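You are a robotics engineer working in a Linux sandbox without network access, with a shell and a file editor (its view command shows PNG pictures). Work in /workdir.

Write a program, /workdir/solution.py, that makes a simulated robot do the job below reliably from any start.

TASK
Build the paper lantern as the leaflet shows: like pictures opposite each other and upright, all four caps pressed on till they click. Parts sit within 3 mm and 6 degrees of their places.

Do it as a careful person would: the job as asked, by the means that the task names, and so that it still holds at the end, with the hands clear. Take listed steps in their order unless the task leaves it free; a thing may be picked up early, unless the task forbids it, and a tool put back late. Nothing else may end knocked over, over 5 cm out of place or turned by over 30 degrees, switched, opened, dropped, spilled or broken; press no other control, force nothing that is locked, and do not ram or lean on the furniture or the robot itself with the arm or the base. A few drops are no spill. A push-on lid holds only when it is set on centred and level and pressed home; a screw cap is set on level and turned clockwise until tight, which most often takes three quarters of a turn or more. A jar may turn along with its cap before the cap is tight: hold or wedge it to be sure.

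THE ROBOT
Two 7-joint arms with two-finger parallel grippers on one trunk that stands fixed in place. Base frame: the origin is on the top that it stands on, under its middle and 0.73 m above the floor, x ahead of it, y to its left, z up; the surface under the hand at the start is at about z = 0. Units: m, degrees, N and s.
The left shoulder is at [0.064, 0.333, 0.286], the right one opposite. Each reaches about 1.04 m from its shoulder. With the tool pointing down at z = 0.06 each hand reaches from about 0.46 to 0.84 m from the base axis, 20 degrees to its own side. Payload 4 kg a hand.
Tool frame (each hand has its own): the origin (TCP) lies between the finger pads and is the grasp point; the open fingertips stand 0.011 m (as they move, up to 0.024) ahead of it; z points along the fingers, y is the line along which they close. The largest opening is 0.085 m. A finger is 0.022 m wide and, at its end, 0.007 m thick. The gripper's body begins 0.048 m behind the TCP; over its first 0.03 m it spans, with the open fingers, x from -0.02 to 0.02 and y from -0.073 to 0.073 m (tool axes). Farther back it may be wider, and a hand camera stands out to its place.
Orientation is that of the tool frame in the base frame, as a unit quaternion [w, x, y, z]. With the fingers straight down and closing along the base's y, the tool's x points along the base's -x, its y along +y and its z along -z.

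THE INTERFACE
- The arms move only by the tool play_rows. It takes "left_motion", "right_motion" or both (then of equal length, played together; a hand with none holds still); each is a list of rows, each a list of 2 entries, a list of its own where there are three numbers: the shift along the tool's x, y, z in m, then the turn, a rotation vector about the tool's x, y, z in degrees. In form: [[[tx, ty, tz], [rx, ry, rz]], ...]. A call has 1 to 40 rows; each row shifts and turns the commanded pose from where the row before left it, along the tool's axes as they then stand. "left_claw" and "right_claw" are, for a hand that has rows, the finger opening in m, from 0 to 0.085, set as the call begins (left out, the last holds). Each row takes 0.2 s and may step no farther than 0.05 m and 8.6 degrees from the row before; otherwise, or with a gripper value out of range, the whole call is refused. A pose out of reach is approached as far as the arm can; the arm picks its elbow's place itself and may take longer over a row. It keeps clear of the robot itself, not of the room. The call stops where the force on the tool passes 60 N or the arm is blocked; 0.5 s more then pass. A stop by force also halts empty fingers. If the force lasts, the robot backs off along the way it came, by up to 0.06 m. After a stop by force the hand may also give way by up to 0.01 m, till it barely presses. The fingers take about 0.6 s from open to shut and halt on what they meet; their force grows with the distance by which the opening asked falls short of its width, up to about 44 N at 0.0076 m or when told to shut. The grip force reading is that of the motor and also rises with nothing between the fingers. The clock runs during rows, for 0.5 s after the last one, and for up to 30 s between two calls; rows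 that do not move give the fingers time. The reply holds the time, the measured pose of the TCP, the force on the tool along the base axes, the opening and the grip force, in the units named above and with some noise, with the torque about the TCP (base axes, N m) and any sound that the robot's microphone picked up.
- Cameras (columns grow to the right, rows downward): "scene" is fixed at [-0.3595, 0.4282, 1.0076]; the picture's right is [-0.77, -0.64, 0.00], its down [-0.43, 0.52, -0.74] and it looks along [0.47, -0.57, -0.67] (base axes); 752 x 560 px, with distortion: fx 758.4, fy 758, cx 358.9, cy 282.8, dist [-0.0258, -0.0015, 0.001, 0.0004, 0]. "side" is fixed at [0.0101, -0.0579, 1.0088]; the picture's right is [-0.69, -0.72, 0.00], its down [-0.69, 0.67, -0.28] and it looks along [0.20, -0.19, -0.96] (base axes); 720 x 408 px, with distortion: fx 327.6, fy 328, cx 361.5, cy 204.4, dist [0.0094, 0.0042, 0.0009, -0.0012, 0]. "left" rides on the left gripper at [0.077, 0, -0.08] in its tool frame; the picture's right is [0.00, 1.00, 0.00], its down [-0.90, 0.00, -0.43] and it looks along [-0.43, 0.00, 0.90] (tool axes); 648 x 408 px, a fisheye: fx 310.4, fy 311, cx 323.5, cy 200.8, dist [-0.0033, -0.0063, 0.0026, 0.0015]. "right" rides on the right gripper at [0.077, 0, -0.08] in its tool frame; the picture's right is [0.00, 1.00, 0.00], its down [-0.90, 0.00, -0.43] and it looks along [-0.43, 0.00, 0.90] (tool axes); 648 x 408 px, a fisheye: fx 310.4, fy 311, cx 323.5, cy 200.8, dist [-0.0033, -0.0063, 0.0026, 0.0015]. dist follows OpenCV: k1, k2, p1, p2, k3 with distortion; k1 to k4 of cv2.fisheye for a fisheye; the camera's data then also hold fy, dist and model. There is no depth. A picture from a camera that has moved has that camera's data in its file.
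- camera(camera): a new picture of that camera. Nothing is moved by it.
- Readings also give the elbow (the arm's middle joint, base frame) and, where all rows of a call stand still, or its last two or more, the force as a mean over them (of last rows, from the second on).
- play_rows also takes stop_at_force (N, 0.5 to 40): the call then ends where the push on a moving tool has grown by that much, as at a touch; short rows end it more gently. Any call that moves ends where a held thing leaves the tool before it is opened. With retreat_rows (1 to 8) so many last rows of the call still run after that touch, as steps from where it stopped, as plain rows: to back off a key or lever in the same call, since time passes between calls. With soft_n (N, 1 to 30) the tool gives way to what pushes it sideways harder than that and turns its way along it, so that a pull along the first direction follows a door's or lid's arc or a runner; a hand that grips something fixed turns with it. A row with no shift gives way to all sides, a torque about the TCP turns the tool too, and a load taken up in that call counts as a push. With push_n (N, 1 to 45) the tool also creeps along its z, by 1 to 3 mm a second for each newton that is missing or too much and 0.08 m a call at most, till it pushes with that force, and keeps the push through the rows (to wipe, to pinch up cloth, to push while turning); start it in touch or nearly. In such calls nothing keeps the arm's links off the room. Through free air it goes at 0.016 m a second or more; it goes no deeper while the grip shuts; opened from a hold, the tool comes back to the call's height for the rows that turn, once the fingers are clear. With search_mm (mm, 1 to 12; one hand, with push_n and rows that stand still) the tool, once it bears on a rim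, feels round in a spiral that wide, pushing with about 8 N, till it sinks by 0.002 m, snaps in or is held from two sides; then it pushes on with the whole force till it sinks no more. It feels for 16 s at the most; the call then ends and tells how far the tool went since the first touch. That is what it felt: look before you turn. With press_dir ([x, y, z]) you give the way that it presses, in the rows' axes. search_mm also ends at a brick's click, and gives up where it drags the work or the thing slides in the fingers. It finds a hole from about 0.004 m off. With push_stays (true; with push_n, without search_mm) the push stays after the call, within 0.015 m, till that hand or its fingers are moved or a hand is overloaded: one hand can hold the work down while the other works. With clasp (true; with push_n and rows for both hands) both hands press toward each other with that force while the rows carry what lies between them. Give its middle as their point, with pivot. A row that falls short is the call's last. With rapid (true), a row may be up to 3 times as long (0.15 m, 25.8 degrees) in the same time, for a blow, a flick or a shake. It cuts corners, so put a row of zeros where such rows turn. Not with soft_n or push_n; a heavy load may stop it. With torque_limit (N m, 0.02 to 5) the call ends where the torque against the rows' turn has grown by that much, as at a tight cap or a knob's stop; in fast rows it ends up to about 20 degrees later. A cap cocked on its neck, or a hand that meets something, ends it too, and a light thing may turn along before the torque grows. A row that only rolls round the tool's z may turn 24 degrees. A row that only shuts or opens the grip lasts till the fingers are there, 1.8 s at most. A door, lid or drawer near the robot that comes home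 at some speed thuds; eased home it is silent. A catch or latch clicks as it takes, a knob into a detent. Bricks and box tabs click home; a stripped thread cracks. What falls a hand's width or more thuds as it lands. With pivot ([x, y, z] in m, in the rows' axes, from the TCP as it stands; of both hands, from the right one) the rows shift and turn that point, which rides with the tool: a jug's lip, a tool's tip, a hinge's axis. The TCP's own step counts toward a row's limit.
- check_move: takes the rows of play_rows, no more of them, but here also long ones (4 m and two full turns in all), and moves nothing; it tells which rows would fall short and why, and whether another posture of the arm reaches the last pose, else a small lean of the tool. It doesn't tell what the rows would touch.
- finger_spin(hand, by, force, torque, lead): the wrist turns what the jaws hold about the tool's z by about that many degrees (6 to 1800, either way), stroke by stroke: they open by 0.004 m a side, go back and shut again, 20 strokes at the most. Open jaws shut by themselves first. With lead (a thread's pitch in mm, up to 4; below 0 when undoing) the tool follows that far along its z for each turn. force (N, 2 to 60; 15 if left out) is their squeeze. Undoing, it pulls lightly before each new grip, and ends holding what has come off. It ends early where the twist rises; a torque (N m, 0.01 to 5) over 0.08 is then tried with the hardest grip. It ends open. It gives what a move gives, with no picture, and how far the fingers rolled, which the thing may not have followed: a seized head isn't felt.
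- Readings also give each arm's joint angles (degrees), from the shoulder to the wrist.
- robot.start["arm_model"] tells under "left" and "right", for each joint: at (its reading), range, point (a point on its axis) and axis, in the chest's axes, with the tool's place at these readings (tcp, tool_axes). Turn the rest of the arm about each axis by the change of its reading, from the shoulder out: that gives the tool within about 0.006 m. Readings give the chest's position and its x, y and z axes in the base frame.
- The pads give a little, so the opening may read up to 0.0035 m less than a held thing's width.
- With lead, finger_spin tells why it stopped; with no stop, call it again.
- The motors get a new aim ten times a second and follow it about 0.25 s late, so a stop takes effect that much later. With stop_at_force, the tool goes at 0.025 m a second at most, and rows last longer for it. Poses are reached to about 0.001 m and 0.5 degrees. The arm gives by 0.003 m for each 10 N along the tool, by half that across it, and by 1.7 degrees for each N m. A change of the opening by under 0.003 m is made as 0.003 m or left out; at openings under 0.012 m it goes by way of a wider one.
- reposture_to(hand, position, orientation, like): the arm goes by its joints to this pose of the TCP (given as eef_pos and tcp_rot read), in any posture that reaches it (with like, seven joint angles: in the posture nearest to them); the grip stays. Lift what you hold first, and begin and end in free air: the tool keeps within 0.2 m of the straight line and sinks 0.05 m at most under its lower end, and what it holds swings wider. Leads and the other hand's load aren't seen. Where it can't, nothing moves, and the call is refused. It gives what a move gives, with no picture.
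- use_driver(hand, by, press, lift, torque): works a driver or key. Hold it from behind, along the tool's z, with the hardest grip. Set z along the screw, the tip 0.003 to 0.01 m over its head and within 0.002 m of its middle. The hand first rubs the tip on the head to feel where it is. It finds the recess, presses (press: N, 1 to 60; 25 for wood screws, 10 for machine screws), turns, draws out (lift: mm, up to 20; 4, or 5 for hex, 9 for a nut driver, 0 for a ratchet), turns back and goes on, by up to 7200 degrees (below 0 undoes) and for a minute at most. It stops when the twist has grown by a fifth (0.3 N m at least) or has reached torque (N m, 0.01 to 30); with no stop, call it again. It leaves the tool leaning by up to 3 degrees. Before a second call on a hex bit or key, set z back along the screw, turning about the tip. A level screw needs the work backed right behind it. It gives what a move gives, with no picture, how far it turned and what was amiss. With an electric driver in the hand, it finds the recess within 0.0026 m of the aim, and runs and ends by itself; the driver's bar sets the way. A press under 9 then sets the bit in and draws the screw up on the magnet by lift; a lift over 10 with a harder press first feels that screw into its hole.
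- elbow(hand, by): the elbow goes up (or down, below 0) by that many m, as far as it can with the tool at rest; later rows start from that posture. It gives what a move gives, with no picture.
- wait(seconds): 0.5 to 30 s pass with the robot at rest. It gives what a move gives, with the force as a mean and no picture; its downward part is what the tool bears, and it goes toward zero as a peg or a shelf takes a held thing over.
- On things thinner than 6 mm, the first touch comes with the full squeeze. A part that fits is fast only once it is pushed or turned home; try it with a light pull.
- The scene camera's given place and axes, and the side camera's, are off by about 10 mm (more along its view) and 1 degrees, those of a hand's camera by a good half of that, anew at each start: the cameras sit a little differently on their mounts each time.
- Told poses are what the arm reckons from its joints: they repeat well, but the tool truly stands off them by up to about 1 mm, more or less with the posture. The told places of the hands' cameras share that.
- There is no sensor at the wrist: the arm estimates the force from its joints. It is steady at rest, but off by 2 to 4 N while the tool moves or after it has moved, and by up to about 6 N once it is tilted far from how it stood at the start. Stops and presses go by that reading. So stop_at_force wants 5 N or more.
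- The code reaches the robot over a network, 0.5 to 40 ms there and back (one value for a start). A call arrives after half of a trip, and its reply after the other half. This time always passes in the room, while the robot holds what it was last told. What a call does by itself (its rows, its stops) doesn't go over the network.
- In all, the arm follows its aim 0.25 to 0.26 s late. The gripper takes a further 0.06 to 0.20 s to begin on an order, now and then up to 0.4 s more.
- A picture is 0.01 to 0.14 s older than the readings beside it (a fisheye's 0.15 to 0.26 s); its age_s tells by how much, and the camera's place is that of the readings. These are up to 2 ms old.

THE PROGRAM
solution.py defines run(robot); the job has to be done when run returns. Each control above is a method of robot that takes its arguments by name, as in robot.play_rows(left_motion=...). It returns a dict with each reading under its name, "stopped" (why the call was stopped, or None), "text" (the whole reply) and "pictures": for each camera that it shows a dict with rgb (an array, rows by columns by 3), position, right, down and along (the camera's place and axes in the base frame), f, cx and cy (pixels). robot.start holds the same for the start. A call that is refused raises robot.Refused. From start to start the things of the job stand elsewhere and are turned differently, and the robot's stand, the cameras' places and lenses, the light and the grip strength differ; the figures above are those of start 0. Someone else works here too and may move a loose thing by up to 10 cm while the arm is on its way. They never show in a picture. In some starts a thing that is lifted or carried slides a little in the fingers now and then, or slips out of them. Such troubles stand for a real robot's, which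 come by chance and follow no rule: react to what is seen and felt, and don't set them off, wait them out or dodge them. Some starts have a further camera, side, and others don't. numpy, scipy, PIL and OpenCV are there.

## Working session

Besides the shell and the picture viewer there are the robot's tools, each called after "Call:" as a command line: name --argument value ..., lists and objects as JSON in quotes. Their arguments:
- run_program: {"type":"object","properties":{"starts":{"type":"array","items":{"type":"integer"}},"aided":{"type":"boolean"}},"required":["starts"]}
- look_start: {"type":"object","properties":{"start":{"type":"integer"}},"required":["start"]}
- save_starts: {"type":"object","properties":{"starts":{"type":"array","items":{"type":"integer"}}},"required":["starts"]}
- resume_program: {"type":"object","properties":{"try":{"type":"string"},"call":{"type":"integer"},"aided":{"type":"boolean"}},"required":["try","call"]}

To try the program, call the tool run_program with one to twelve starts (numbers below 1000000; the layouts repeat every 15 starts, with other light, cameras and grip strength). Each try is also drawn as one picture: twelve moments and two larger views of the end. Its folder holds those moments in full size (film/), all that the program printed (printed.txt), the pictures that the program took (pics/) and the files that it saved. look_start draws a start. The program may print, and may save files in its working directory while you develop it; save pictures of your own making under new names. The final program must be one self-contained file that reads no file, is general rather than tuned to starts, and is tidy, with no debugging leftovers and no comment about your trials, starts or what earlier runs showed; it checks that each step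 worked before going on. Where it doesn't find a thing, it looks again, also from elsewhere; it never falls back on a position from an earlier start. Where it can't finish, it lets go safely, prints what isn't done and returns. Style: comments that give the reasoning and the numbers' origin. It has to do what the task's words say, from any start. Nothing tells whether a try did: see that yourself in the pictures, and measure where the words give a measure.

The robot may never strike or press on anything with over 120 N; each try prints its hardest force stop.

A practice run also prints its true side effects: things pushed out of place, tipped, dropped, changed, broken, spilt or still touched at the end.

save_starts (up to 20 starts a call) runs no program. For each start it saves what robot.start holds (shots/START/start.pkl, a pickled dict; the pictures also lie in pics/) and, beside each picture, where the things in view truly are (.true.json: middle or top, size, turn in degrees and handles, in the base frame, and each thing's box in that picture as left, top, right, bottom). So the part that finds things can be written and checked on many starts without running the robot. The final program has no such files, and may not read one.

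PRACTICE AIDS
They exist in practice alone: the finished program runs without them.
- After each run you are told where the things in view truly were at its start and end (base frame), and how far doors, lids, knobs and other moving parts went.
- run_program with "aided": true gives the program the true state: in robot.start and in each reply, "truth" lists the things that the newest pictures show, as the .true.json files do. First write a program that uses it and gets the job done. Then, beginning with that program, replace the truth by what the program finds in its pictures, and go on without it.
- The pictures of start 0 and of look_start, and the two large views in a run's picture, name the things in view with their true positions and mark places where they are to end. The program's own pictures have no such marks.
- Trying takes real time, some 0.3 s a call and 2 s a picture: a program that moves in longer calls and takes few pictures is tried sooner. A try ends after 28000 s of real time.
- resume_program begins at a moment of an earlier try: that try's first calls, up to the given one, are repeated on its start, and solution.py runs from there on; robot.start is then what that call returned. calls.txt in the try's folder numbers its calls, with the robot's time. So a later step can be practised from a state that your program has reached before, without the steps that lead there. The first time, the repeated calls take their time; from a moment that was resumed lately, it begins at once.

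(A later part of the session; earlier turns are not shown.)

```bash
cd /workdir && cat src/10_things.py src/40_plans.py
```

```text
"""Builds the paper lantern: candle, four posts, toadstool panels, fir panels, crown, four caps.

The program keeps a model of the table: every thing is a few convex solids with a colour and a
pose. The hand cameras fill that model in, and correct it just before each grip and each fit.
Grips and paths are chosen by trying candidates against the model, every fit is made with a
guarded move, and every part is looked at again before the next one is fetched.

Units are m, degrees and N. A pose is a 4 x 4 matrix in the robot's base frame.
"""
import heapq
import itertools

import cv2
import numpy as np
from scipy.optimize import linear_sum_assignment
from scipy.spatial import ConvexHull
from scipy.spatial.transform import Rotation


class Trouble(Exception):
    """A step did not work; the text says what was seen or felt."""


class OutOfReach(Trouble):
    """A move was not begun, as no path was found or the arm could not follow it."""


class Stuck(Exception):
    """The job cannot be finished; the text says why."""


# ------------------------------------------------------------------------------------------ poses

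def shift(x=0.0, y=0.0, z=0.0):
    pose = np.eye(4)
    pose[:3, 3] = x, y, z
    return pose


def turn(axis, degrees):
    """Rotation about 'x', 'y' or 'z'; an array of angles gives a stack of poses."""
    angle = np.radians(degrees)
    pose = np.tile(np.eye(4), np.shape(angle) + (1, 1))
    i, j = {'x': (1, 2), 'y': (2, 0), 'z': (0, 1)}[axis]
    pose[..., i, i] = pose[..., j, j] = np.cos(angle)
    pose[..., j, i] = np.sin(angle)
    pose[..., i, j] = -np.sin(angle)
    return pose


def nudge(step):
    """Pose from a shift and a rotation vector in radians."""
    pose = shift(*step[:3])
    pose[:3, :3] = Rotation.from_rotvec(step[3:6]).as_matrix()
    return pose


def step_between(start, end):
    """Shift and rotation vector (radians), in the axes of start, that lead to end."""
    pose = inverse(start) @ end
    return np.r_[pose[:3, 3], Rotation.from_matrix(pose[:3, :3]).as_rotvec()]


def on_table(x, y, yaw=0.0, z=0.0):
    return shift(x, y, z) @ turn('z', yaw)


def inverse(pose):
    return np.linalg.inv(pose)


def carry(pose, points):
    """Points of a frame, expressed in that frame's parent."""
    return np.asarray(points) @ np.swapaxes(pose[..., :3, :3], -1, -2) + pose[..., None, :3, 3]


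def place_of(pose):
    return pose[..., :3, 3]


def yaw_of(pose):
    return np.degrees(np.arctan2(pose[..., 1, 0], pose[..., 0, 0]))


def lean_of(tool):
    """Degrees between the fingers and straight down."""
    return np.degrees(np.arccos(np.clip(-tool[..., 2, 2], -1, 1)))


def apart(first, second):
    """Distance and angle between two poses."""
    step = step_between(first, second)
    return length(step[:3]), np.degrees(length(step[3:]))


def near(first, second, distance, angle):
    return np.less(apart(first, second), (distance, angle)).all()


def wrap(degrees, period=360.0):
    return (degrees + period / 2) % period - period / 2


def length(vectors):
    return np.linalg.norm(vectors, axis=-1)


def unit(vectors):
    return vectors / (length(vectors)[..., None] + 1e-12)


def flattened(turned):
    """A rotation matrix, turned the least so that one of its axes stands upright."""
    axis = turned[:, np.abs(turned[2]).argmax()]
    axis = axis * np.sign(axis[2])
    return Rotation.from_rotvec(unit(np.cross(axis, (0, 0, 1))) * np.arccos(min(1, axis[2]))).as_matrix() @ turned


DOWN = np.diag([-1.0, 1.0, -1.0, 1.0])      # fingers down, closing along y
QUARTERS = (0, 90, 180, 270)


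# ----------------------------------------------------------------------------------------- things

class Solid:
    """A convex piece of a thing: corners and faces for the cameras, a bounding box for paths."""

    def __init__(self, points, colour, frame=np.eye(4), round_=False, mark=False):
        low, high = points.min(0), points.max(0)
        self.frame, self.half = frame @ shift(*(low + high) / 2), (high - low) / 2
        self.points = carry(frame, points)
        self.faces = np.unique(ConvexHull(self.points).equations.round(7), axis=0)
        self.colour, self.round = colour, round_
        self.mark = mark        # a mark is the mouth of a hole: seen, but in nobody's way

    def holds(self, points):
        return (points @ self.faces[:, :3].T + self.faces[:, 3] < 0).all(-1)


def block(size, at, colour, frame=np.eye(4), mark=False):
    """A box that stands on the point at."""
    corners = np.array(list(itertools.product((-0.5, 0.5), (-0.5, 0.5), (0, 1)))) * size
    return Solid(corners, colour, frame @ shift(*at), mark=mark)


def lathe(profile, at, colour, mark=False):
    """A round solid from (radius, height) pairs."""
    angles = np.radians(np.arange(0, 360, 15))
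    rings = [np.c_[r * np.cos(angles), r * np.sin(angles), np.full(len(angles), z)] for r, z in profile]
    return Solid(np.vstack(rings), colour, shift(*at), round_=True, mark=mark)


# The kit's sizes were measured in close pictures and by touch. A thing's origin is the middle of
# its foot, z is up as it stands in the lantern.
CORNER = 0.058          # sockets, posts, panels and crown holes lie this far from the middle
BASE_TOP = 0.026
TENON = 0.014           # a post's square foot, which sinks into the socket
SHOULDER = 0.145        # of a post, over its foot; the pin stands on it
PIN = 0.024
PANEL_HEIGHT = 0.130
CROWN_THICK = 0.012
CAP_HEIGHT = 0.022
RECESS = 0.010          # the candle sinks this far into the base
CROWN_SEAT = BASE_TOP - TENON + SHOULDER
CORNERS = [(x * CORNER, y * CORNER) for x, y in ((-1, -1), (1, -1), (1, 1), (-1, 1))]
FILM = 0.0002           # thickness given to a mark

SHAPES = {
    'base': [block((0.156, 0.156, BASE_TOP), (0, 0, 0), 'brown')]
    + [block((0.0124, 0.0124, FILM), (x, y, BASE_TOP), 'hole', mark=True) for x, y in CORNERS],
    'candle': [lathe([(0.020, 0), (0.020, 0.050)], (0, 0, 0), 'white'),
               lathe([(0.003, 0), (0.005, 0.008), (0.001, 0.022)], (0, 0, 0.050), 'flame')],
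    'post': [block((0.020, 0.020, SHOULDER - TENON), (0, 0, TENON), 'wood'),
             block((0.012, 0.012, TENON), (0, 0, 0), 'wood'),
             lathe([(0.004, 0), (0.004, 0.019), (0.002, PIN)], (0, 0, SHOULDER), 'wood')],
    'panel': [block((0.104, 0.0054, PANEL_HEIGHT), (0, 0, 0), 'wood')],
    'crown': [block((0.152, 0.030, CROWN_THICK), (0, 0.061, 0), 'brown', turn('z', a)) for a in QUARTERS]
    + [lathe([(0.00475, 0), (0.00475, FILM)], (x, y, CROWN_THICK), 'hole', mark=True) for x, y in CORNERS],
    'cap': [lathe([(0.011, 0), (0.011, 0.013), (0.0095, 0.0175), (0.006, 0.0207), (0.001, CAP_HEIGHT)],
                  (0, 0, 0), 'brown'),
            lathe([(0.004, 0), (0.004, FILM)], (0, 0, -FILM / 4), 'hole', mark=True)],
    'post rack': [block((0.200, 0.052, 0.024), (0, 0, 0), 'orange')],
    'panel rack': [block((0.132, 0.180, 0.028), (0, 0, 0), 'orange')],
    'paper box': [block((0.215, 0.155, 0.025), (0, 0, 0), 'white')],
    'leaflet': [block((0.420, 0.004, 0.300), (0, 0, 0), 'white', shift(0, -0.0945, 0.004) @ turn('x', -30)),
                block((0.420, 0.193, 0.004), (0, 0, 0), 'white')]
    + [block((0.004, 0.100, 0.170), (x, 0.040, 0), 'white') for x in (-0.13, 0.13)],
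}

# For each host and kind of part: where the parts stand in it, and how far they slide down into it.
# A post's grooves face its own +x and +y, and so its two neighbours in the lantern.
SEATS = {
    'post rack': {'post': ([shift(x, 0, 0.010) for x in (-0.075, -0.025, 0.025, 0.075)], TENON)},
    'panel rack': {'panel': ([shift(0, y, 0.006) for y in (-0.0675, -0.0225, 0.0225, 0.0675)], 0.022)},
    'base': {
        'candle': ([shift(z=BASE_TOP - RECESS)], RECESS),
        'post': ([turn('z', a) @ shift(-CORNER, -CORNER, BASE_TOP - TENON) for a in QUARTERS], TENON),
        'panel': ([turn('z', a) @ shift(0, -CORNER, BASE_TOP) for a in QUARTERS], CROWN_SEAT - BASE_TOP),
        'crown': ([shift(z=CROWN_SEAT)], PIN),
        'cap': ([shift(x, y, CROWN_SEAT + CROWN_THICK) for x, y in CORNERS], PIN - CROWN_THICK),
    },
}
PERIODS = {'leaflet': 360, 'panel rack': 180, 'post rack': 180, 'base': 90, 'crown': 90, 'paper box': 180}


class Seat:
    """A place for a part: in the lantern, in a rack or, with no host, on the table."""

    def __init__(self, host, local, entry):
        self.host, self.local = host, local
        self.entry = entry      # how far the part slides down into it

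    @property
    def pose(self):
        return self.local if self.host is None else self.host.pose @ self.local


class Thing:
    def __init__(self, kind, pose, seat=None, solids=None):
        self.kind, self.pose, self.seat, self.solids = kind, pose, seat, solids or SHAPES[kind]
        self.radius = max(length(solid.points).max() for solid in self.solids)
        self.picture = None     # of a panel: 'toadstool' or 'fir'
        self.built_in = False   # seen to sit right in the lantern
        self.strayed = False    # has fallen or been moved, and may lie anyhow
        self.seats = {part: [Seat(self, place, entry) for place in places]
                      for part, (places, entry) in SEATS.get(kind, {}).items()}

    @property
    def host(self):
        return self.seat and self.seat.host

    @property
    def place(self):
        return place_of(self.pose)

    @property
    def middle(self):
        points = carry(self.pose, np.vstack([solid.points for solid in self.solids]))
        return (points.min(0) + points.max(0)) / 2

    @property
    def lowest(self):
        return min(carry(self.pose, solid.points)[:, 2].min() for solid in self.solids)

    def laid_flat(self, pose):
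        """The pose nearest to this one in which it rests on the table."""
        corners = np.vstack([solid.points for solid in self.solids])
        middle, flat = (corners.min(0) + corners.max(0)) / 2, np.eye(4)
        flat[:3, :3] = flattened(pose[:3, :3])
        flat = shift(*carry(pose, [middle])[0]) @ flat @ shift(*-middle)
        return shift(z=-carry(flat, corners)[:, 2].min()) @ flat

    @property
    def tone(self):
        """Things of one tone cannot be told from each other by colour."""
        return 'pale' if self.solids[0].colour in ('wood', 'white') else self.solids[0].colour

    @property
    def shades(self):
        """The colours that its pixels may have."""
        own = {solid.colour for solid in self.solids} | {'hole'}
        return tuple(sorted(own | {'white', 'toadstool', 'fir'} if self.kind == 'panel' else own))

    def core(self, count=80):
        """Points spread through its body, in its own frame."""
        corners = np.vstack([solid.points for solid in self.solids])
        points = np.random.default_rng(0).uniform(corners.min(0), corners.max(0), (4 * count, 3))
        return points[np.any([solid.holds(points) for solid in self.solids], 0)][:count]

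    def skin(self, spacing=0.016):
        """Points on the edges of its solids' boxes, in its own frame, to test a path with."""
        points = []
        for solid in self.solids:
            if not solid.mark:
                axes = [np.linspace(-h, h, int(np.ceil(2 * h / spacing)) + 1) for h in solid.half]
                grid = np.array(list(itertools.product(*axes)))
                points.append(carry(solid.frame, grid[np.isclose(np.abs(grid), solid.half).sum(1) >= 2]))
        return np.vstack(points)


def move_group(group, pose):
    """Moves things together, so that the first comes to a pose."""
    move = pose @ inverse(group[0].pose)
    for thing in group:
        thing.pose = move @ thing.pose


# -------------------------------------------------------------------------------- choosing a grip

class Handling:
    """How one kind of part is held and put in."""

    def __init__(self, width, spots, others, yaws, standoff, sag, push, twins, rests):
        self.width = width          # between the pads
        self.spots = spots          # where the middle of the pads' last 22 mm may lie
        self.others = others        # more such spots, best first, for a part that has strayed
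        self.yaws = yaws            # directions in which the fingers may close on it
        self.standoff = standoff    # the hand looks from so far behind the grip, clear of the part
        self.sag = sag              # so far it can slide down in the fingers and still be held
        self.hover = sag + 0.010    # it is lifted so far over what held it, and waits so far over its seat
        self.push = push            # the force that tells that it goes no farther into its seat
        self.twins = [turn('z', yaw) for yaw in twins]      # turns that leave it the same
        self.rests = rests          # attitudes in which it may be set down on the table


def on_axis(*heights):
    return [shift(z=height) for height in heights]


def on_bars(*offsets):
    return [turn('z', yaw) @ shift(x, 0.061, 0.006) for x in offsets for yaw in QUARTERS]


ROUND = range(0, 360, 30)
STANDING, LYING = np.eye(4), turn('x', 90)
DROPPED = shift(z=0.009)    # leaning fingers may reach below a cap, which is then let go from up to this high
HANDLING = {
    'candle': Handling(0.040, on_axis(0.034), on_axis(0.044, 0.022), ROUND,
                       0.075, 0.018, 8, ROUND, [STANDING, LYING]),
    'post': Handling(0.020, on_axis(0.123), on_axis(0.085, 0.105, 0.065, 0.136, 0.045, 0.026), QUARTERS,
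                     0.080, 0.028, 12, [0], [LYING]),
    'panel': Handling(0.005, [shift(x, 0, 0.110) for x in (0, -0.015, 0.015)],
                      [shift(x, 0, z) for z in (0.114, 0.08) for x in (-0.036, 0.036)], (0, 180),
                      0.075, 0.028, 12, (0, 180), []),
    'crown': Handling(0.030, on_bars(0, -0.012, 0.012), on_bars(-0.026, 0.026), (0, 180),
                      0.075, 0.008, 12, QUARTERS, [STANDING]),
    'cap': Handling(0.022, on_axis(0.008), [], ROUND, 0.055, 0.008, 8, ROUND, [DROPPED, DROPPED @ LYING]),
}
STEEPEST = 70       # a hand that leans more sees too little of the seat, and its wrist comes near the table


def twins_of(part):
    """Turns that leave a part the same; a round one may have any yaw."""
    return turn('z', np.arange(0, 360, 2)) if part.solids[0].round else HANDLING[part.kind].twins


def opening_for(thing):
    """A part that has fallen often lies close to something, so the fingers go down closer to it."""
    return HANDLING[thing.kind].width + (0.009 if thing.strayed else 0.022)


def grips(thing):
    """Tool poses in the thing's frame that grip it as it lies, and how awkward each is.

    The hand may lean about the line that the fingers close along; that keeps the pads flat on the
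    part and brings places near the arm's foot or far from it within reach.
    """
    handling, found, costs = HANDLING[thing.kind], [], []
    pad = fingertips(handling.width) - 0.011
    corners = [(x, y, pad + 0.011) for x in (-0.011, 0.011) for y in (-handling.width / 2, handling.width / 2)]
    spots, yaws = [(spot, 0, 0) for spot in handling.spots], handling.yaws
    if thing.strayed:       # it may lie in a tight place, so it gets more choice
        spots += [(spot, 0, 10 + 3 * rank) for rank, spot in enumerate(handling.others)]
        if thing.solids[0].round:
            spots, yaws = spots + [(handling.spots[0], aside, 15) for aside in (-0.005, 0.005)], range(0, 360, 10)
    rest = shift(z=-thing.lowest) @ thing.pose if thing.kind == 'cap' else thing.laid_flat(thing.pose)
    for (spot, aside, cost), yaw, lean in itertools.product(spots, yaws, range(-180, 180, 15)):
        tool = rest @ spot @ turn('z', yaw) @ DOWN @ turn('y', lean) @ shift(aside, 0, -pad)
        rise = max(0, 0.002 - carry(tool, corners)[:, 2].min())         # fingertips stay off what it rests on
        grip = inverse(rest) @ shift(z=rise) @ tool
        tool = thing.pose @ grip
        if lean_of(tool) < STEEPEST and abs(tool[2, 1]) < 0.85 and rise < 0.0125:
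            found.append(grip)
            costs.append(cost + lean_of(tool) + 600 * abs((inverse(spot) @ shift())[0, 3]))
    return np.array(found).reshape(-1, 4, 4), np.array(costs)


def held_balls(thing, grip):
    """A held thing, also as it would hang had it slid, as balls of no size in the tool frame.

    grip is the tool's pose in the thing's frame.
    """
    skin = thing.skin()
    points = carry(inverse(grip), np.vstack([skin, skin[skin[:, 2] < 0.015] - (0, 0, HANDLING[thing.kind].sag)]))
    return np.c_[points, np.zeros(len(points))]


def way_in(tool, handling, rise):
    """The straight moves at a grip or a release: backed off, there, and risen with the part."""
    return np.stack([tool @ shift(z=-handling.standoff), tool @ shift(z=-handling.standoff / 2), tool,
                     shift(z=rise / 2) @ tool, shift(z=rise) @ tool], -3)


def lift_height(thing):
    """How far a thing has to go straight up to come free of what it stands in."""
    return HANDLING[thing.kind].hover + (0.01 if thing.seat is None else thing.seat.entry)


class Move:
    """One way to bring a thing to a seat: grip is the tool's pose in the thing's frame, twin the
    turn by which the thing ends up in its seat."""

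    def __init__(self, hand, thing, grip, seat, twin, cost):
        self.hand, self.thing, self.grip, self.seat, self.twin, self.cost = hand, thing, grip, seat, twin, cost

    @property
    def goal(self):
        return self.seat.pose @ self.twin

    @property
    def landing(self):
        """Where the thing comes to rest when it is let go."""
        return self.goal if self.seat.host else self.thing.laid_flat(self.goal)

    def path(self):
        """The free path of the tool from over the thing to over its seat, or None."""
        room, handling = self.hand.room([self.thing], planning=True), HANDLING[self.thing.kind]
        ends = [shift(z=lift_height(self.thing)) @ self.thing.pose,
                shift(z=self.seat.entry + handling.hover) @ self.goal]
        balls = np.vstack([hand_balls(handling.width), held_balls(self.thing, self.grip)])
        return room.route(*room.arm.solve(np.array(ends) @ self.grip), balls, self.thing)


def usable_grips(hand, room, thing):
    """The grips that a hand can take, their costs and their joint angles. room must not hold the thing."""
    handling = HANDLING[thing.kind]
    if hand.held is thing:
        return hand.grip[None], np.zeros(1), room.arm.solve(way_in(hand.tool[None], handling, 0)[:, 2:])
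    balls = hand_balls(opening_for(thing))
    held, costs = grips(thing)
    picks = way_in(thing.pose @ held, handling, lift_height(thing))
    itself = gaps_to([thing], carry(picks[:, :3], balls[:, :3]), balls[:, 3]).min((1, 2)) > 0.001
    good = itself & room.allows(picks, balls, 0.001).all(1)
    return held[good], costs[good], room.arm.solve(picks[good])


def moves_to(hand, room, thing, usable, seat):
    """The moves by which one hand may bring a thing to a seat, best first.

    Both ends are tested here, the path between them is not.
    """
    handling, arm = HANDLING[thing.kind], room.arm
    held, costs, picks = usable
    tools = (seat.pose @ np.array(handling.twins))[:, None] @ held
    ends = way_in(tools, handling, seat.entry + handling.hover)
    q = arm.solve(ends)
    slack = np.minimum(arm.slack(q).min(-1), arm.slack(picks).min(-1)) * (lean_of(tools) < STEEPEST)
    travel = np.abs(q[..., -1, :] - picks[:, -1]) @ (0.03, 0, 0, 0, 0.05, 0, 0.04)
    costs = costs + lean_of(tools) + travel + 1.5 * np.maximum(0, 12 - slack)
    order = [np.unravel_index(i, costs.shape) for i in np.argsort(costs, axis=None) if slack.flat[i] > 0]
    balls = hand_balls(handling.width + 0.014)
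    for first in range(0, len(order), 20):
        batch = order[first:first + 20]
        for at, clear in zip(batch, room.allows(np.array([ends[at] for at in batch]), balls, 0.001).all(1)):
            if clear and not hand.avoids(tools[at]) and not hand.avoids(thing.pose @ held[at[1]]):
                yield Move(hand, thing, held[at[1]], seat, handling.twins[at[0]], costs[at])


def offers_for(hands, thing, seats):
    """For each seat, the moves by which any hand may bring a thing there, best first."""
    able = [hand for hand in hands if hand.held is thing] or hands
    rooms = [hand.room([thing], planning=True) for hand in able]
    usable = [usable_grips(hand, room, thing) for hand, room in zip(able, rooms)]
    for seat in seats:
        moves = [moves_to(hand, room, thing, held, seat) for hand, room, held in zip(able, rooms, usable)]
        yield heapq.merge(*moves, key=lambda move: move.cost)


def roundabout(legs):
    """How much longer a path is than one straight up and straight across."""
    places = place_of(np.vstack(legs))
    across = places[-1] - places[0]
    return length(np.diff(places, axis=0)).sum() - length(across[:2]) - abs(across[2])


def best_move(hands, things, seats, patience=12):
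    """The move to make next, when any of the things may go to any of the seats; or None.

    All things are paired with seats at once, so that the last ones are still within one arm's
    reach. The hardest pair goes first, while there is most room round the seats. A long way round
    counts against a move, as a part is at risk for as long as it is carried.
    """
    offers = {(row, column): moves for row, thing in enumerate(things)
              for column, moves in enumerate(offers_for(hands, thing, seats))}
    pools, free = {pair: list(itertools.islice(moves, 1)) for pair, moves in offers.items()}, []
    for _ in range(patience):
        best = {pair: min(pool, key=lambda move: move.cost) for pair, pool in pools.items() if pool}
        costs = np.full((len(things), len(seats)), 1000.0)
        for pair, move in best.items():
            costs[pair] = move.cost
        pairs = [pair for pair in zip(*linear_sum_assignment(costs ** 2)) if pair in best]
        if not pairs:
            break
        pair = max(pairs, key=lambda pair: costs[pair])
        move = best[pair]
        if move in free:
            return move
        if (legs := move.path()) is None:
            pools[pair].remove(move)
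        else:
            free.append(move)
            move.cost += 200 * max(0, roundabout(legs) - 0.1)
        pools[pair] += itertools.islice(offers[pair], 1)
    return min(free, key=lambda move: move.cost, default=None)


def pushes_for(hands, thing, table):
    """The pushes over the table that would bring a thing to where it can be gripped, best first."""
    rooms, body, found = [hand.room([thing], planning=True) for hand in hands], carry(thing.pose, thing.core()), []
    least = min(0, gaps_to(rooms[0].things, body, 0, table=False).min()) - 0.002      # it may slide along a wall
    for heading, distance in itertools.product(range(0, 360, 15), (0.04, 0.08)):
        push = distance * turn('z', heading)[:3, 0]
        there = Thing(thing.kind, shift(*push) @ thing.pose)
        swept = body + np.linspace(0, push, 6)[:, None]
        inside = table.solids[0].half - np.abs(carry(inverse(table.pose), [there.middle])[0])
        if inside[:2].min() > 0.04 and gaps_to(rooms[0].things, swept, 0, table=False).min() > least:
            choice = sum(len(usable_grips(hand, room, there)[0]) for hand, room in zip(hands, rooms))
            found += [(np.log1p(choice) - 15 * distance, push)] * (choice > 0)
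    return [push for _, push in sorted(found, key=lambda entry: -entry[0])]


def ways_to_push(hand, thing, push):
    """Stacks of tool poses in which the shut fingertips come down behind a thing, push it and rise; best first."""
    ahead, balls, body = unit(push), hand_balls(0), carry(thing.pose, thing.skin(0.008))
    leans, bearings, rolls = np.array([(lean, bearing, roll) for lean in (0, 15, 30, 45, 60)
                                       for bearing in (ROUND if lean else [0]) for roll in ROUND]).T
    tools = turn('z', bearings) @ turn('y', leans) @ turn('z', rolls) @ DOWN @ shift(z=-fingertips(0))
    centres, radii = carry(tools, balls[:, :3]), balls[:, 3]
    lift = thing.lowest + 0.003 - (centres[..., 2] - radii).min(1)
    touching = centres[..., 2] - radii + lift[:, None] < body[:, 2].max()
    back = np.where(touching, centres @ ahead + radii, -1).max(1) - ((body - thing.middle) @ ahead).min() + 0.005
    tools[:, :3, 3] += thing.middle * (1, 1, 0) - back[:, None] * ahead + lift[:, None] * (0, 0, 1)
    stops = np.array([shift(*(share * (push + 0.005 * ahead) + (0, 0, up))) for share, up in
                      ((0, 0.05), (0, 0), (0.33, 0), (0.67, 0), (1, 0), (1, 0.05))])
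    ways = (stops @ tools[:, None])[np.argsort(leans - 30 * np.abs(tools[:, :3, 1] @ ahead))]      # flat side ahead
    return ways[hand.room([thing], planning=True).allows(ways, balls, 0.001).all(1)]
```

```bash
cd /workdir && cat src/20_arms.py src/50_hands.py
```

```text
# ------------------------------------------------------------------------------ arms and free room

def fingertips(opening):
    """How far the fingertips stand ahead of the TCP: they swing on links 57 mm long."""
    return np.sqrt(0.05715 ** 2 - (opening / 2 - 0.0049) ** 2) - 0.032


def hand_balls(opening):
    """The hand and wrist as balls (x, y, z, radius) in the tool frame, drawn round their outline."""
    tip, gap, balls = fingertips(opening), opening / 2, []
    for side in (-1, 1):
        balls += [(x, side * (gap + 0.004), tip - 0.004, 0.004) for x in (-0.008, 0, 0.008)]
        balls += [(x, side * (gap + 0.007), tip - back, 0.007)
                  for x in (-0.005, 0.005) for back in (0.013, 0.024, 0.035)]
        balls += [(x, side * (gap + out), tip - 0.05, 0.011) for x in (-0.007, 0.007) for out in (0.009, 0.022)]
        balls += [(0, side * (0.039 + 0.55 * gap), tip - 0.072, 0.016),
                  (0, side * (0.052 + 0.2 * gap), -0.075, 0.016)]
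    balls += [(0, y, z, 0.021) for y in (-0.022, 0, 0.022) for z in (-0.069, -0.092)]       # palm
    balls += [(0, 0, z, 0.043) for z in (-0.128, -0.165, -0.2, -0.24, -0.28)]               # body and wrist
    balls += [(0.083, 0, -0.1, 0.022), (0.055, 0, -0.118, 0.012)]                           # camera
    balls += [(-0.043, 0, -0.104, 0.025)]                                                   # box opposite
    balls += [(0.058, y, -0.157, 0.022) for y in (-0.03, 0, 0.03)]                          # wrist module
    return np.array(balls)


def gap_to_rod(points, start, end, radius):
    """Distance of points (..., n, 3) from a rod with round ends (..., 3)."""
    start, along = start[..., None, :], (end - start)[..., None, :]
    share = np.clip(((points - start) * along).sum(-1) / (along ** 2).sum(-1), 0, 1)
    return length(points - start - share[..., None] * along) - radius


def gaps_to(things, points, radii, far=0.04, table=True):
    """Distance of balls from the things and the table; exact up to far."""
    flat, radii = points.reshape(-1, 3), np.broadcast_to(radii, points.shape[:-1]).ravel()
    low = np.flatnonzero(flat[:, 2] - radii < 0.3 + far)
    gaps = flat[:, 2] - radii if table else np.full(len(flat), far)
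    for thing in things:
        near = low[length(flat[low] - thing.place) < thing.radius + radii[low] + far]
        for solid in thing.solids if len(near) else ():
            if not solid.mark:
                local = np.abs(carry(inverse(thing.pose @ solid.frame), flat[near]))
                if solid.round:
                    local[:, 0], local[:, 1] = np.hypot(local[:, 0], local[:, 1]), -1
                out = local - solid.half
                gap = length(np.maximum(out, 0)) + np.minimum(out.max(1), 0) - radii[near]
                gaps[near] = np.minimum(gaps[near], gap)
    return gaps.reshape(points.shape[:-1])


class Arm:
    """Shoulder, elbow and wrist of one arm. Angles count about +z and +y of the upright arm."""

    THICK = 0.055       # radius that takes in the links and their joint housings

    def __init__(self, model, chest):
        points, axes = np.array(model['point']) + chest, np.array(model['axis'])
        self.shoulder = np.array([points[0, 0], points[0, 1], points[1, 2]])
        self.foot = self.shoulder * (1, 1, 0)
        links = np.diff([self.foot, points[1], points[3], points[5], np.array(model['tcp']) + chest], axis=0)
        self.upper, self.fore, self.hand = length(links[1:])
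        self.signs = np.ones(7)
        self.signs[::2] = np.sign((axes[::2] * links).sum(1))
        self.low, self.high = np.array(model['range']).T

    def chain(self, q):
        """Elbow, wrist and tool pose for rows of joint angles."""
        q = np.asarray(q, float).T
        elbow = shift(*self.shoulder) @ turn('z', q[0]) @ turn('y', q[1]) @ turn('z', q[2]) @ shift(z=self.upper)
        wrist = elbow @ turn('y', q[3]) @ turn('z', q[4]) @ shift(z=self.fore)
        tool = wrist @ turn('y', q[5]) @ turn('z', q[6] + 180) @ shift(z=self.hand)
        return place_of(elbow), place_of(wrist), tool

    def solve(self, tool):
        """Joint angles with the elbow straight up; out of reach, the elbow comes out stretched."""
        x, y, z = np.moveaxis(place_of(tool) - self.hand * tool[..., :3, 2] - self.shoulder, -1, 0)
        span = x * x + y * y + z * z - self.upper ** 2 - self.fore ** 2
        bend = np.arccos(np.clip(span / (2 * self.upper * self.fore), -1, 1))
        lean = (np.arctan2(np.hypot(x, y), z)
                - np.arctan2(self.fore * np.sin(bend), self.upper + self.fore * np.cos(bend)))
        swing = np.arctan2(y, x)
        m = turn('y', -np.degrees(lean + bend)) @ turn('z', -np.degrees(swing)) @ tool @ turn('z', 180)
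        return np.degrees(np.stack([swing, lean, 0 * lean, bend, np.arctan2(m[..., 1, 2], m[..., 0, 2]),
                                    np.arccos(np.clip(m[..., 2, 2], -1, 1)),
                                    np.arctan2(m[..., 2, 1], -m[..., 2, 0])], -1))

    def slack(self, q):
        """Degrees left to the nearest limit, after a reserve for the arm's own choice of elbow.

        A stretched elbow or wrist counts as a limit too: rows do not get through there.
        """
        low = np.maximum(self.low + (10, 5, 0, 0, 0, 0, 12), (-180, -180, -180, 15, -100, 15, -180))
        high = np.minimum(self.high - (10, 5, 0, 3, 0, 3, 12), (180, 180, 180, 180, 100, 180, 180))
        return np.minimum(q - low, high - q).min(-1)

    def balls(self, q, tool_balls):
        """Centres (..., n, 3) and radii of hand, wrist, forearm and upper arm, in that order."""
        elbow, wrist, tool = self.chain(q)
        links = [wrist + (elbow - wrist) * t for t in np.linspace(0, 1, 6)]
        links += [elbow + (self.shoulder - elbow) * t for t in np.linspace(0, 1, 9)[1:-1]]
        return (np.concatenate([carry(tool, tool_balls[:, :3]), np.stack(links, -2)], -2),
                np.r_[tool_balls[:, 3], np.full(len(links), self.THICK)])


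class Room:
    """What one arm has to keep clear of: the table, the things on it, the mast and both arms."""

    MAST = [(np.array([0, 0, 0.0]), np.array([0, 0, 0.05]), 0.055),           # clamp between the arms
            (np.array([0, 0, 0.08]), np.array([-0.22, 0, 1.0]), 0.03)]        # the mast leans back
    ROBOT_GAP = 0.01        # the arm's own guard wants more room than its outline takes

    def __init__(self, arm, things, other_arm, other_q):
        self.arm, self.things = arm, things
        elbow, wrist, tool = other_arm.chain(other_q)
        self.rods = self.MAST + [(other_arm.foot, other_arm.shoulder, Arm.THICK),
                                 (other_arm.shoulder, elbow, Arm.THICK), (elbow, wrist, Arm.THICK),
                                 (wrist, place_of(tool) - 0.05 * tool[:3, 2], 0.09)]

    def clearance(self, q, tool_balls):
        """Least distance of the arm from anything, for rows of joint angles.

        Parts far from the fingertips are known less well, so they are taken up to 8 mm larger.
        """
        arm, n = self.arm, len(tool_balls)
        points, radii = arm.balls(q.reshape(-1, 7), tool_balls)
        radii = radii + np.clip(0.25 * (radii - 0.008), 0, 0.008)
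        gap = gaps_to(self.things, points, radii).min(-1)
        for start, end, radius in self.rods:
            gap = np.minimum(gap, (gap_to_rod(points, start, end, radius + self.ROBOT_GAP) - radii).min(-1))
        own = gap_to_rod(points[:, :n], arm.foot, arm.shoulder, 0.048)
        own = np.minimum(own, gap_to_rod(points[:, :n], arm.shoulder, points[:, n + 5], Arm.THICK))
        return np.minimum(gap, (own - radii[:n]).min(-1)).reshape(q.shape[:-1])

    def allows(self, poses, tool_balls, margin):
        """For a stack of tool poses: whether each is within reach and clear by margin."""
        q = self.arm.solve(poses)
        good = self.arm.slack(q) > 0
        if good.any():
            good[good] = self.clearance(q[good], tool_balls) > margin
        return good

    def route(self, start, end, tool_balls, load, margin=0.015):
        """A free path between two sets of joint angles, as legs of tool poses, or None.

        Legs are straight in joint space, which keeps them within the limits and bends them round
        the arm's own foot. Where an end lies closer to something than margin, the margin grows
        from there along the way.
        """
        arm, ends = self.arm, np.array([start, end])
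        at_ends = np.minimum(self.clearance(ends, tool_balls), margin) - 0.001
        end_places = place_of(arm.chain(ends)[2])

        def free(q):
            away = length(place_of(arm.chain(q)[2])[:, None] - end_places) + 0.002 * np.abs(q[:, 6:] - ends[:, 6])
            return self.clearance(q, tool_balls) > np.minimum(margin, (at_ends + 0.15 * away).min(1))

        ways = itertools.chain(self.low_ways(start, end, tool_balls) if load else (),
                               self.detours(start, end), self.rambles(start, end, free))
        for stops in self.round_lantern(ways) if load and load.kind == 'cap' else ways:
            legs = [self.leg(a, b) for a, b in zip(stops, stops[1:])]
            q = np.vstack(legs)
            if free(q[::4]).all() and free(q).all():
                return [arm.chain(leg)[2] for leg in legs]
        return None

    def moved(self, q, by):
        """The posture with the tool shifted."""
        via = self.arm.solve(shift(*by) @ self.arm.chain(q)[2])
        via[6] = q[6] + wrap(via[6] - q[6])
        return via

    def lifted(self, q, height, out=0):
        """The posture with the tool at another height, and farther from the shoulder by out."""
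        place = place_of(self.arm.chain(q)[2])
        return self.moved(q, unit((place - self.arm.shoulder) * (1, 1, 0)) * out + (0, 0, height - place[2]))

    def low_ways(self, start, end, tool_balls):
        """A load that has to go up goes along first and rises last, so that it does not fall far if it falls."""
        low, high = self.arm.chain([start, end])[2][:, 2, 3]
        for share, lift in itertools.product((0.8, 0.65, 0.5, 0.35), (0.025, 0.05)) if high > low + 0.1 else ():
            vias = np.array([self.lifted(start + share * (end - start), height) for height in (low + lift, high)])
            if (self.arm.slack(vias) > 0).all() and self.clearance(vias.mean(0), tool_balls) > 0.03:
                yield start, self.lifted(start, low + lift), *vias, end

    def round_lantern(self, ways):
        """A cap that fell into the lantern could not be got out, so a path over it is first tried bent round it."""
        middle = next(thing.place for thing in self.things if thing.kind == 'base')
        for stops in ways:
            for number in range(1, len(stops)):
                q = self.leg(stops[number - 1], stops[number])
                off = (place_of(self.arm.chain(q)[2]) - middle) * (1, 1, 0)
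                q, off = q[length(off).argmin()], off[length(off).argmin()]
                for out in (0.09, -0.09) if length(off) < 0.055 else ():
                    via = self.moved(q, out * unit(off) - off + (0, 0, 0.02))
                    if self.arm.slack(via) > 0:
                        yield *stops[:number], via, *stops[number:]
            yield stops

    def detours(self, start, end):
        """Plain paths as lists of stops: straight first, then lifted and bent outward more and more."""
        arm = self.arm

        def lifted(q, height, out=0):
            return self.lifted(q, max(height, arm.chain(q)[2][2, 3]), out)

        yield start, end
        for height in np.arange(min(arm.chain(q)[2][2, 3] for q in (start, end)), 0.56, 0.035):
            first, last = lifted(start, height), lifted(end, height)
            choices = [[first], [last], [first, last]]
            for out in (0, 0.08, -0.08, 0.16, -0.16):
                half = lifted((start + end) / 2, height, out)
                choices += [[half], [first, half, last]]
            yield from ([start, *vias, end] for vias in choices if all(arm.slack(via) > 0 for via in vias))

    def rambles(self, start, end, free):
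        """A path for tight places: trees grow from both ends toward chance postures until they meet."""
        chance, weights = np.random.default_rng(0), np.array([1, 1, 0, 1, 0.5, 0.5, 0.2])
        trees = [[[start]], [[end]]]            # each branch lists its stops from the root on

        def grow(tree, aim):
            branch = min(tree, key=lambda stops: length((stops[-1] - aim) * weights))
            leg = self.leg(branch[-1], aim)
            reached = np.argmin(np.r_[free(leg[1:]), False])
            tree += [branch + [leg[n]] for n in {reached // 2, reached} if n]
            return branch + [leg[reached]], reached == len(leg) - 1

        for count in range(400):
            aim = start + (end - start) * chance.uniform() + chance.normal(0, 1, 7) * (20, 0, 0, 0, 10, 0, 25)
            aim[1], aim[3] = chance.uniform(-25, 55), 144 - abs(chance.normal(0, 40))
            aim[5] = 180 - aim[1] - aim[3] + chance.normal(10, 25)      # fingers roughly down
            if self.arm.slack(aim) > 0:
                one = grow(trees[count % 2], aim)[0]
                other, met = grow(trees[1 - count % 2], one[-1])
                if met:
                    stops, short = (one + other[::-1] if count % 2 == 0 else other + one[::-1]), [0]
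                    while short[-1] < len(stops) - 1:
                        short.append(next((n for n in range(len(stops) - 1, short[-1], -1)
                                           if free(self.leg(stops[short[-1]], stops[n])).all()), short[-1] + 1))
                    yield [stops[n] for n in short]

    def leg(self, start, end):
        """Joint angles from start to end, about 15 mm or 5 degrees of the tool apart."""
        tool = self.arm.chain(np.linspace(start, end, 5))[2]
        count = max(length(np.diff(place_of(tool), axis=0)).sum() / 0.015, np.abs(end - start).max() / 5)
        return np.linspace(start, end, int(count) + 2)


# ----------------------------------------------------------------------------------------- moving

STILL = [[0, 0, 0], [0, 0, 0]]
FULLY_OPEN = 0.085
CAMERA = (0.077, 0, -0.08)      # in the tool frame


def spaced(poses, pace, twist=8.0):
    """Poses along a path, evenly spaced at no more than pace and twist, without its start."""
    steps = np.array([step_between(a, b) for a, b in zip(poses, poses[1:])])
    effort = np.maximum(length(steps[:, :3]) / pace, np.degrees(length(steps[:, 3:])) / twist) + 1e-9
    marks = np.r_[0, np.cumsum(effort)]
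    at = np.interp(np.linspace(0, marks[-1], int(marks[-1]) + 2)[1:], marks, np.arange(len(marks)))
    whole = np.minimum(at.astype(int), len(steps) - 1)
    return [poses[i] @ nudge(steps[i] * share) for i, share in zip(whole, at - whole)]


def rows_through(poses):
    steps = [step_between(a, b) for a, b in zip(poses, poses[1:])]
    return [[step[:3].tolist(), np.degrees(step[3:]).tolist()] for step in steps]


class Hand:
    """One arm with its gripper and camera."""

    def __init__(self, cell, side):
        self.cell, self.side = cell, side
        self.arm = Arm(cell.robot.start['arm_model'][side], np.array(cell.robot.start['chest position']))
        self.outward = np.sign(self.arm.foot[1])
        self.mount, self.doubt = np.eye(4), 0.008       # the camera's error, and what may be left of it
        self.held = self.grip = None                    # the thing in the fingers, the tool's pose in its frame
        self.gripped = None                             # the opening at which the fingers shut on it
        self.barred = []                                # tool poses that the arm has failed to take

    def reading(self, name):
        return self.cell.readings[f'{self.side}_{name}']

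    @property
    def tool(self):
        pose = shift(*self.reading('eef_pos'))
        pose[:3, :3] = Rotation.from_quat(np.roll(self.reading('tcp_rot'), -1)).as_matrix()
        return pose

    @property
    def joints(self):
        return np.array(self.reading('joint angles')) * self.arm.signs

    @property
    def other(self):
        return next(hand for hand in self.cell.hands if hand is not self)

    def avoids(self, tool):
        return any(near(tool, barred, 0.008, 12) for barred in self.barred)

    def raised(self, swing, roll=0.0):
        """A posture with the fingers 0.45 m up, well over the leaflet, the tallest thing."""
        return np.array([swing, 5, 0, 75, 0, 100, roll], float)

    @property
    def parked(self):
        return self.raised(75 * self.outward)

    def room(self, without=(), planning=False):
        """This arm's surroundings; for planning ahead, the other arm counts as parked."""
        things = [thing for thing in self.cell.things if thing is not self.held and thing not in without]
        other = self.other.parked if planning else self.other.joints
        return Room(self.arm, [*things, *self.cell.fences.values(), *self.cell.border], self.other.arm, other)

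    def tool_balls(self, opening=None):
        """The hand with what it holds, its fingers both as they stand and at another opening."""
        balls = [hand_balls(gap) for gap in (self.reading('opening'), opening) if gap is not None]
        return np.vstack(balls + ([] if self.held is None else [held_balls(self.held, self.grip)]))

    def balls(self):
        """The whole arm as it stands."""
        own = hand_balls(self.reading('opening'))
        points, radii = self.arm.balls(self.joints, own)
        points[:len(own)] = carry(self.tool, own[:, :3])
        column = np.c_[np.linspace(self.arm.foot, self.arm.shoulder, 9), np.full(9, 0.048)]
        return np.vstack([np.c_[points, radii], column])

    def look(self):
        picture = self.cell.robot.camera(camera=self.side)['pictures'][self.side]
        mast = [np.c_[np.linspace(a, b, 30), np.full(30, radius)] for a, b, radius in Room.MAST]
        return View(picture, self, np.vstack([self.balls(), self.other.balls(), *mast]))

    # -------------------------------------------------------------------------------- rows

    def command(self, control, **arguments):
        """Makes a call that moves this hand and tells whether it was stopped. A held thing has to be there still."""
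        stopped = self.cell.call(control, **arguments)['stopped'] or ''
        if self.held is not None:
            self.held.pose = self.tool @ inverse(self.grip)
            if 'left the tool' in stopped or not self.holds(self.held):
                thing, self.held = self.held, None
                self.cell.lose(thing)
                raise Trouble(f'the {thing.kind} slipped out of the {self.side} hand')
        return bool(stopped)

    def play(self, rows, opening=None, **guards):
        """Plays rows and tells whether they were stopped."""
        claw = {} if opening is None else {f'{self.side}_claw': float(np.clip(opening, 0, FULLY_OPEN))}
        return any(self.command('play_rows', **{f'{self.side}_motion': rows[first:first + 40]}, **claw, **guards)
                   for first in range(0, len(rows), 40))

    def holds(self, thing):
        """The pads give by up to 3.5 mm, and the motor must be pressing."""
        width = HANDLING[thing.kind].width
        return max(0.0008, width - 0.005) < self.reading('opening') < width + 0.004 and self.reading('grasp_force') > 6

    def set_fingers(self, opening):
        self.play([STILL] * 2, opening)

    def grasp(self, thing, grip):
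        """Shuts the fingers on a thing, which then sits midway between them."""
        self.play([STILL] * 4, 0)
        if not self.holds(thing):
            raise Trouble(f'the fingers did not get hold of the {thing.kind}')
        self.held, self.grip, self.gripped, thing.seat = thing, grip, self.reading('opening'), None

    def straight(self, target, pace=0.03):
        if self.play(rows_through([self.tool, *spaced([self.tool, target], pace)])):
            raise Trouble(f'the {self.side} hand was stopped: {self.cell.readings["stopped"]}')

    def settle(self, target):
        """Goes to a pose close by, and takes out what the joints' friction leaves over."""
        for _ in range(4):
            if not near(self.tool, target, 0.00035, 0.25):
                self.straight(target, 0.015)
        if not near(self.tool, target, 0.002, 1.5):
            raise OutOfReach(f'the {self.side} hand does not come to its place')

    def feel(self, target, force):
        """Goes toward a pose slowly, and tells whether it was stopped by a touch."""
        return self.play(rows_through([self.tool, *spaced([self.tool, target], 0.005)]), stop_at_force=force)

    def creep(self, target, force):
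        """Goes down in steps of 1.5 mm, and tells whether it met something.

        The force is read at rest, where it is good to 1 N, so this feels a far lighter touch.
        """
        forces = []
        for row in rows_through([self.tool, *spaced([self.tool, target], 0.0015)]):
            self.play([row, STILL, STILL])
            forces.append(self.reading('contact_force')[2])
            if forces[-1] - np.median(forces) > force:
                return True
        return False

    def can_follow(self, poses):
        """Asks the robot whether it can take the tool through these poses from where it is."""
        poses = [self.tool, *poses]
        reply = self.cell.robot.check_move(**{f'{self.side}_motion': rows_through(poses)})
        return 'every row is in reach' in reply['text']

    # -------------------------------------------------------------------------------- paths

    def posture(self):
        """The elbow-up posture for the tool's present pose, its roll counted as the wrist stands."""
        q = self.arm.solve(self.tool)
        q[6] = self.joints[6] + wrap(q[6] - self.joints[6])
        return q

    def lift_elbow(self):
        """In rows the arm may let its elbow sink to one side, where the paths leave no room for it."""
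        if self.reading('elbow')[2] < self.arm.chain(self.posture())[0][2] - 0.025:
            self.command('elbow', hand=self.side, by=0.4)

    def travel(self, target, opening=None):
        """Takes the tool to a pose along a free path; the fingers open or shut on the way."""
        self.lift_elbow()
        legs = self.room().route(self.posture(), self.arm.solve(target), self.tool_balls(opening), self.held)
        if legs is None or self.avoids(target):
            raise OutOfReach(f'no free path for the {self.side} hand')
        legs[0][0], legs[-1][-1] = self.tool, target
        if not self.can_follow(thinned(np.vstack(legs))):
            raise OutOfReach(f'the {self.side} arm cannot follow its path')
        # The motors lag, so the tool rests for a row between legs rather than cut the corner.
        pace = 0.045 if self.held is None else 0.03
        rows = [row for leg in legs for row in rows_through([leg[0], *spaced(leg, pace)]) + [STILL]]
        # Within 14 rows the elbow sinks by about 0.15 m at most, which leaves it over the leaflet.
        for stretch in np.array_split(np.array(rows, float), -(-len(rows) // 14)):
            if self.play(stretch.tolist(), opening):
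                break
            self.lift_elbow()
        if self.cell.readings['stopped'] or not near(self.tool, target, 0.012, 6):
            self.barred.append(target)
            self.cell.doubted = place_of(self.tool)
            raise Trouble(f'the {self.side} hand did not arrive: {self.cell.readings["stopped"]}')

    def reposture(self, q):
        """Goes by the joints to a raised posture; this undoes the drift of the elbow in rows.

        The tool may leave the straight line by 0.2 m only, so a long swing is made in parts.
        """
        self.rise()
        start = self.raised(*self.posture()[[0, 6]])
        for stop in np.linspace(start, q, int(abs(q[0] - start[0]) // 75) + 2)[1:]:
            tool = self.arm.chain(stop)[2]
            self.command('reposture_to', hand=self.side, position=place_of(tool).tolist(),
                         orientation=np.roll(Rotation.from_matrix(tool[:3, :3]).as_quat(), 1).tolist(),
                         like=(stop * self.arm.signs).tolist())

    def rise(self):
        """Takes the hand up to where it may move by its joints, as that can sink by 0.05 m."""
        if carry(self.tool, self.tool_balls()[:, :3])[:, 2].min() > 0.33 and lean_of(self.tool) < 35:
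            return
        q = self.posture()
        for swing, roll in itertools.product((0, -25, 25), (q[6], 0.7 * q[6])):
            try:
                return self.travel(self.arm.chain(self.raised(np.clip(q[0] + swing, -150, 150), roll))[2])
            except OutOfReach:
                continue
        self.straight(shift(z=max(0.03, 0.37 - self.tool[2, 3])) @ self.tool)

    def park(self):
        if np.abs(self.joints - self.parked).max() > 10:
            try:
                self.reposture(self.parked)
            except OutOfReach:
                self.travel(self.arm.chain(self.parked)[2])

    def go(self, target, opening=None):
        """Takes the tool to a pose, by way of a fresh posture if the present one does not serve."""
        self.other.park()
        if self.held is not None or abs(self.joints[2]) < 45:
            try:
                return self.travel(target, opening)
            except OutOfReach:
                pass
        q = self.arm.solve(target)
        self.reposture(self.raised(np.clip(q[0] * self.outward, -70, 150) * self.outward, q[6]))
        self.travel(target, opening)

    def aim_at(self, target, distance, opening, slant=0.0, bearing=0.0, roll=None):
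        """Aims the fingers at a point and tells whether the hand got there. They point straight down
        as nearly as the arm can, or else the camera looks from slant degrees toward bearing.
        """
        grid = np.array([(s, b, r, d) for s in (0, 12, 24, 36, 48) for b in (ROUND if s else [0])
                         for r in ROUND for d in (distance, 1.4 * distance)], float)
        back = np.tile(np.eye(4), (len(grid), 1, 1))
        back[:, 2, 3] = -grid[:, 3]
        poses = shift(*target) @ turn('z', grid[:, 1]) @ turn('y', grid[:, 0]) @ turn('z', grid[:, 2]) @ DOWN @ back
        q = self.arm.solve(poses)
        wished = (turn('z', bearing) @ turn('y', slant))[:3, 2]
        sight = unit(carry(poses, [CAMERA if slant else (0, 0, 0)])[:, 0] - target)
        costs = np.degrees(np.arccos(np.clip(sight @ wished, -1, 1))) + 0.15 * grid[:, 0] + 12 * (grid[:, 3] > distance)
        costs += 0.03 * np.abs(q[:, 6] - self.joints[6]) if roll is None else 0.4 * np.abs(q[:, 6] - roll)
        costs += np.maximum(0, 10 - self.arm.slack(q))
        poses = poses[np.argsort(costs)]
        for pose in poses[self.room(planning=True).allows(poses, self.tool_balls(opening), 0.02)][:6]:
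            try:
                self.go(pose, opening)
                return True
            except OutOfReach:
                continue
        return False

    def view_of(self, target, distance, slant=0.0, bearing=0.0, roll=None):
        """A picture of a point, or None."""
        if self.aim_at(target, distance, FULLY_OPEN if self.held is None else None, slant, bearing, roll):
            return self.steady_look()
        return None

    def steady_look(self):
        """A picture is up to 0.26 s older than its pose, so the arm first comes to rest."""
        self.play([STILL])
        return self.look()


def thinned(poses, count=30):
    """No more than count poses of a path, its end among them."""
    return list(poses[np.unique(np.linspace(0, len(poses) - 1, count + 1).round().astype(int))[1:]])
```

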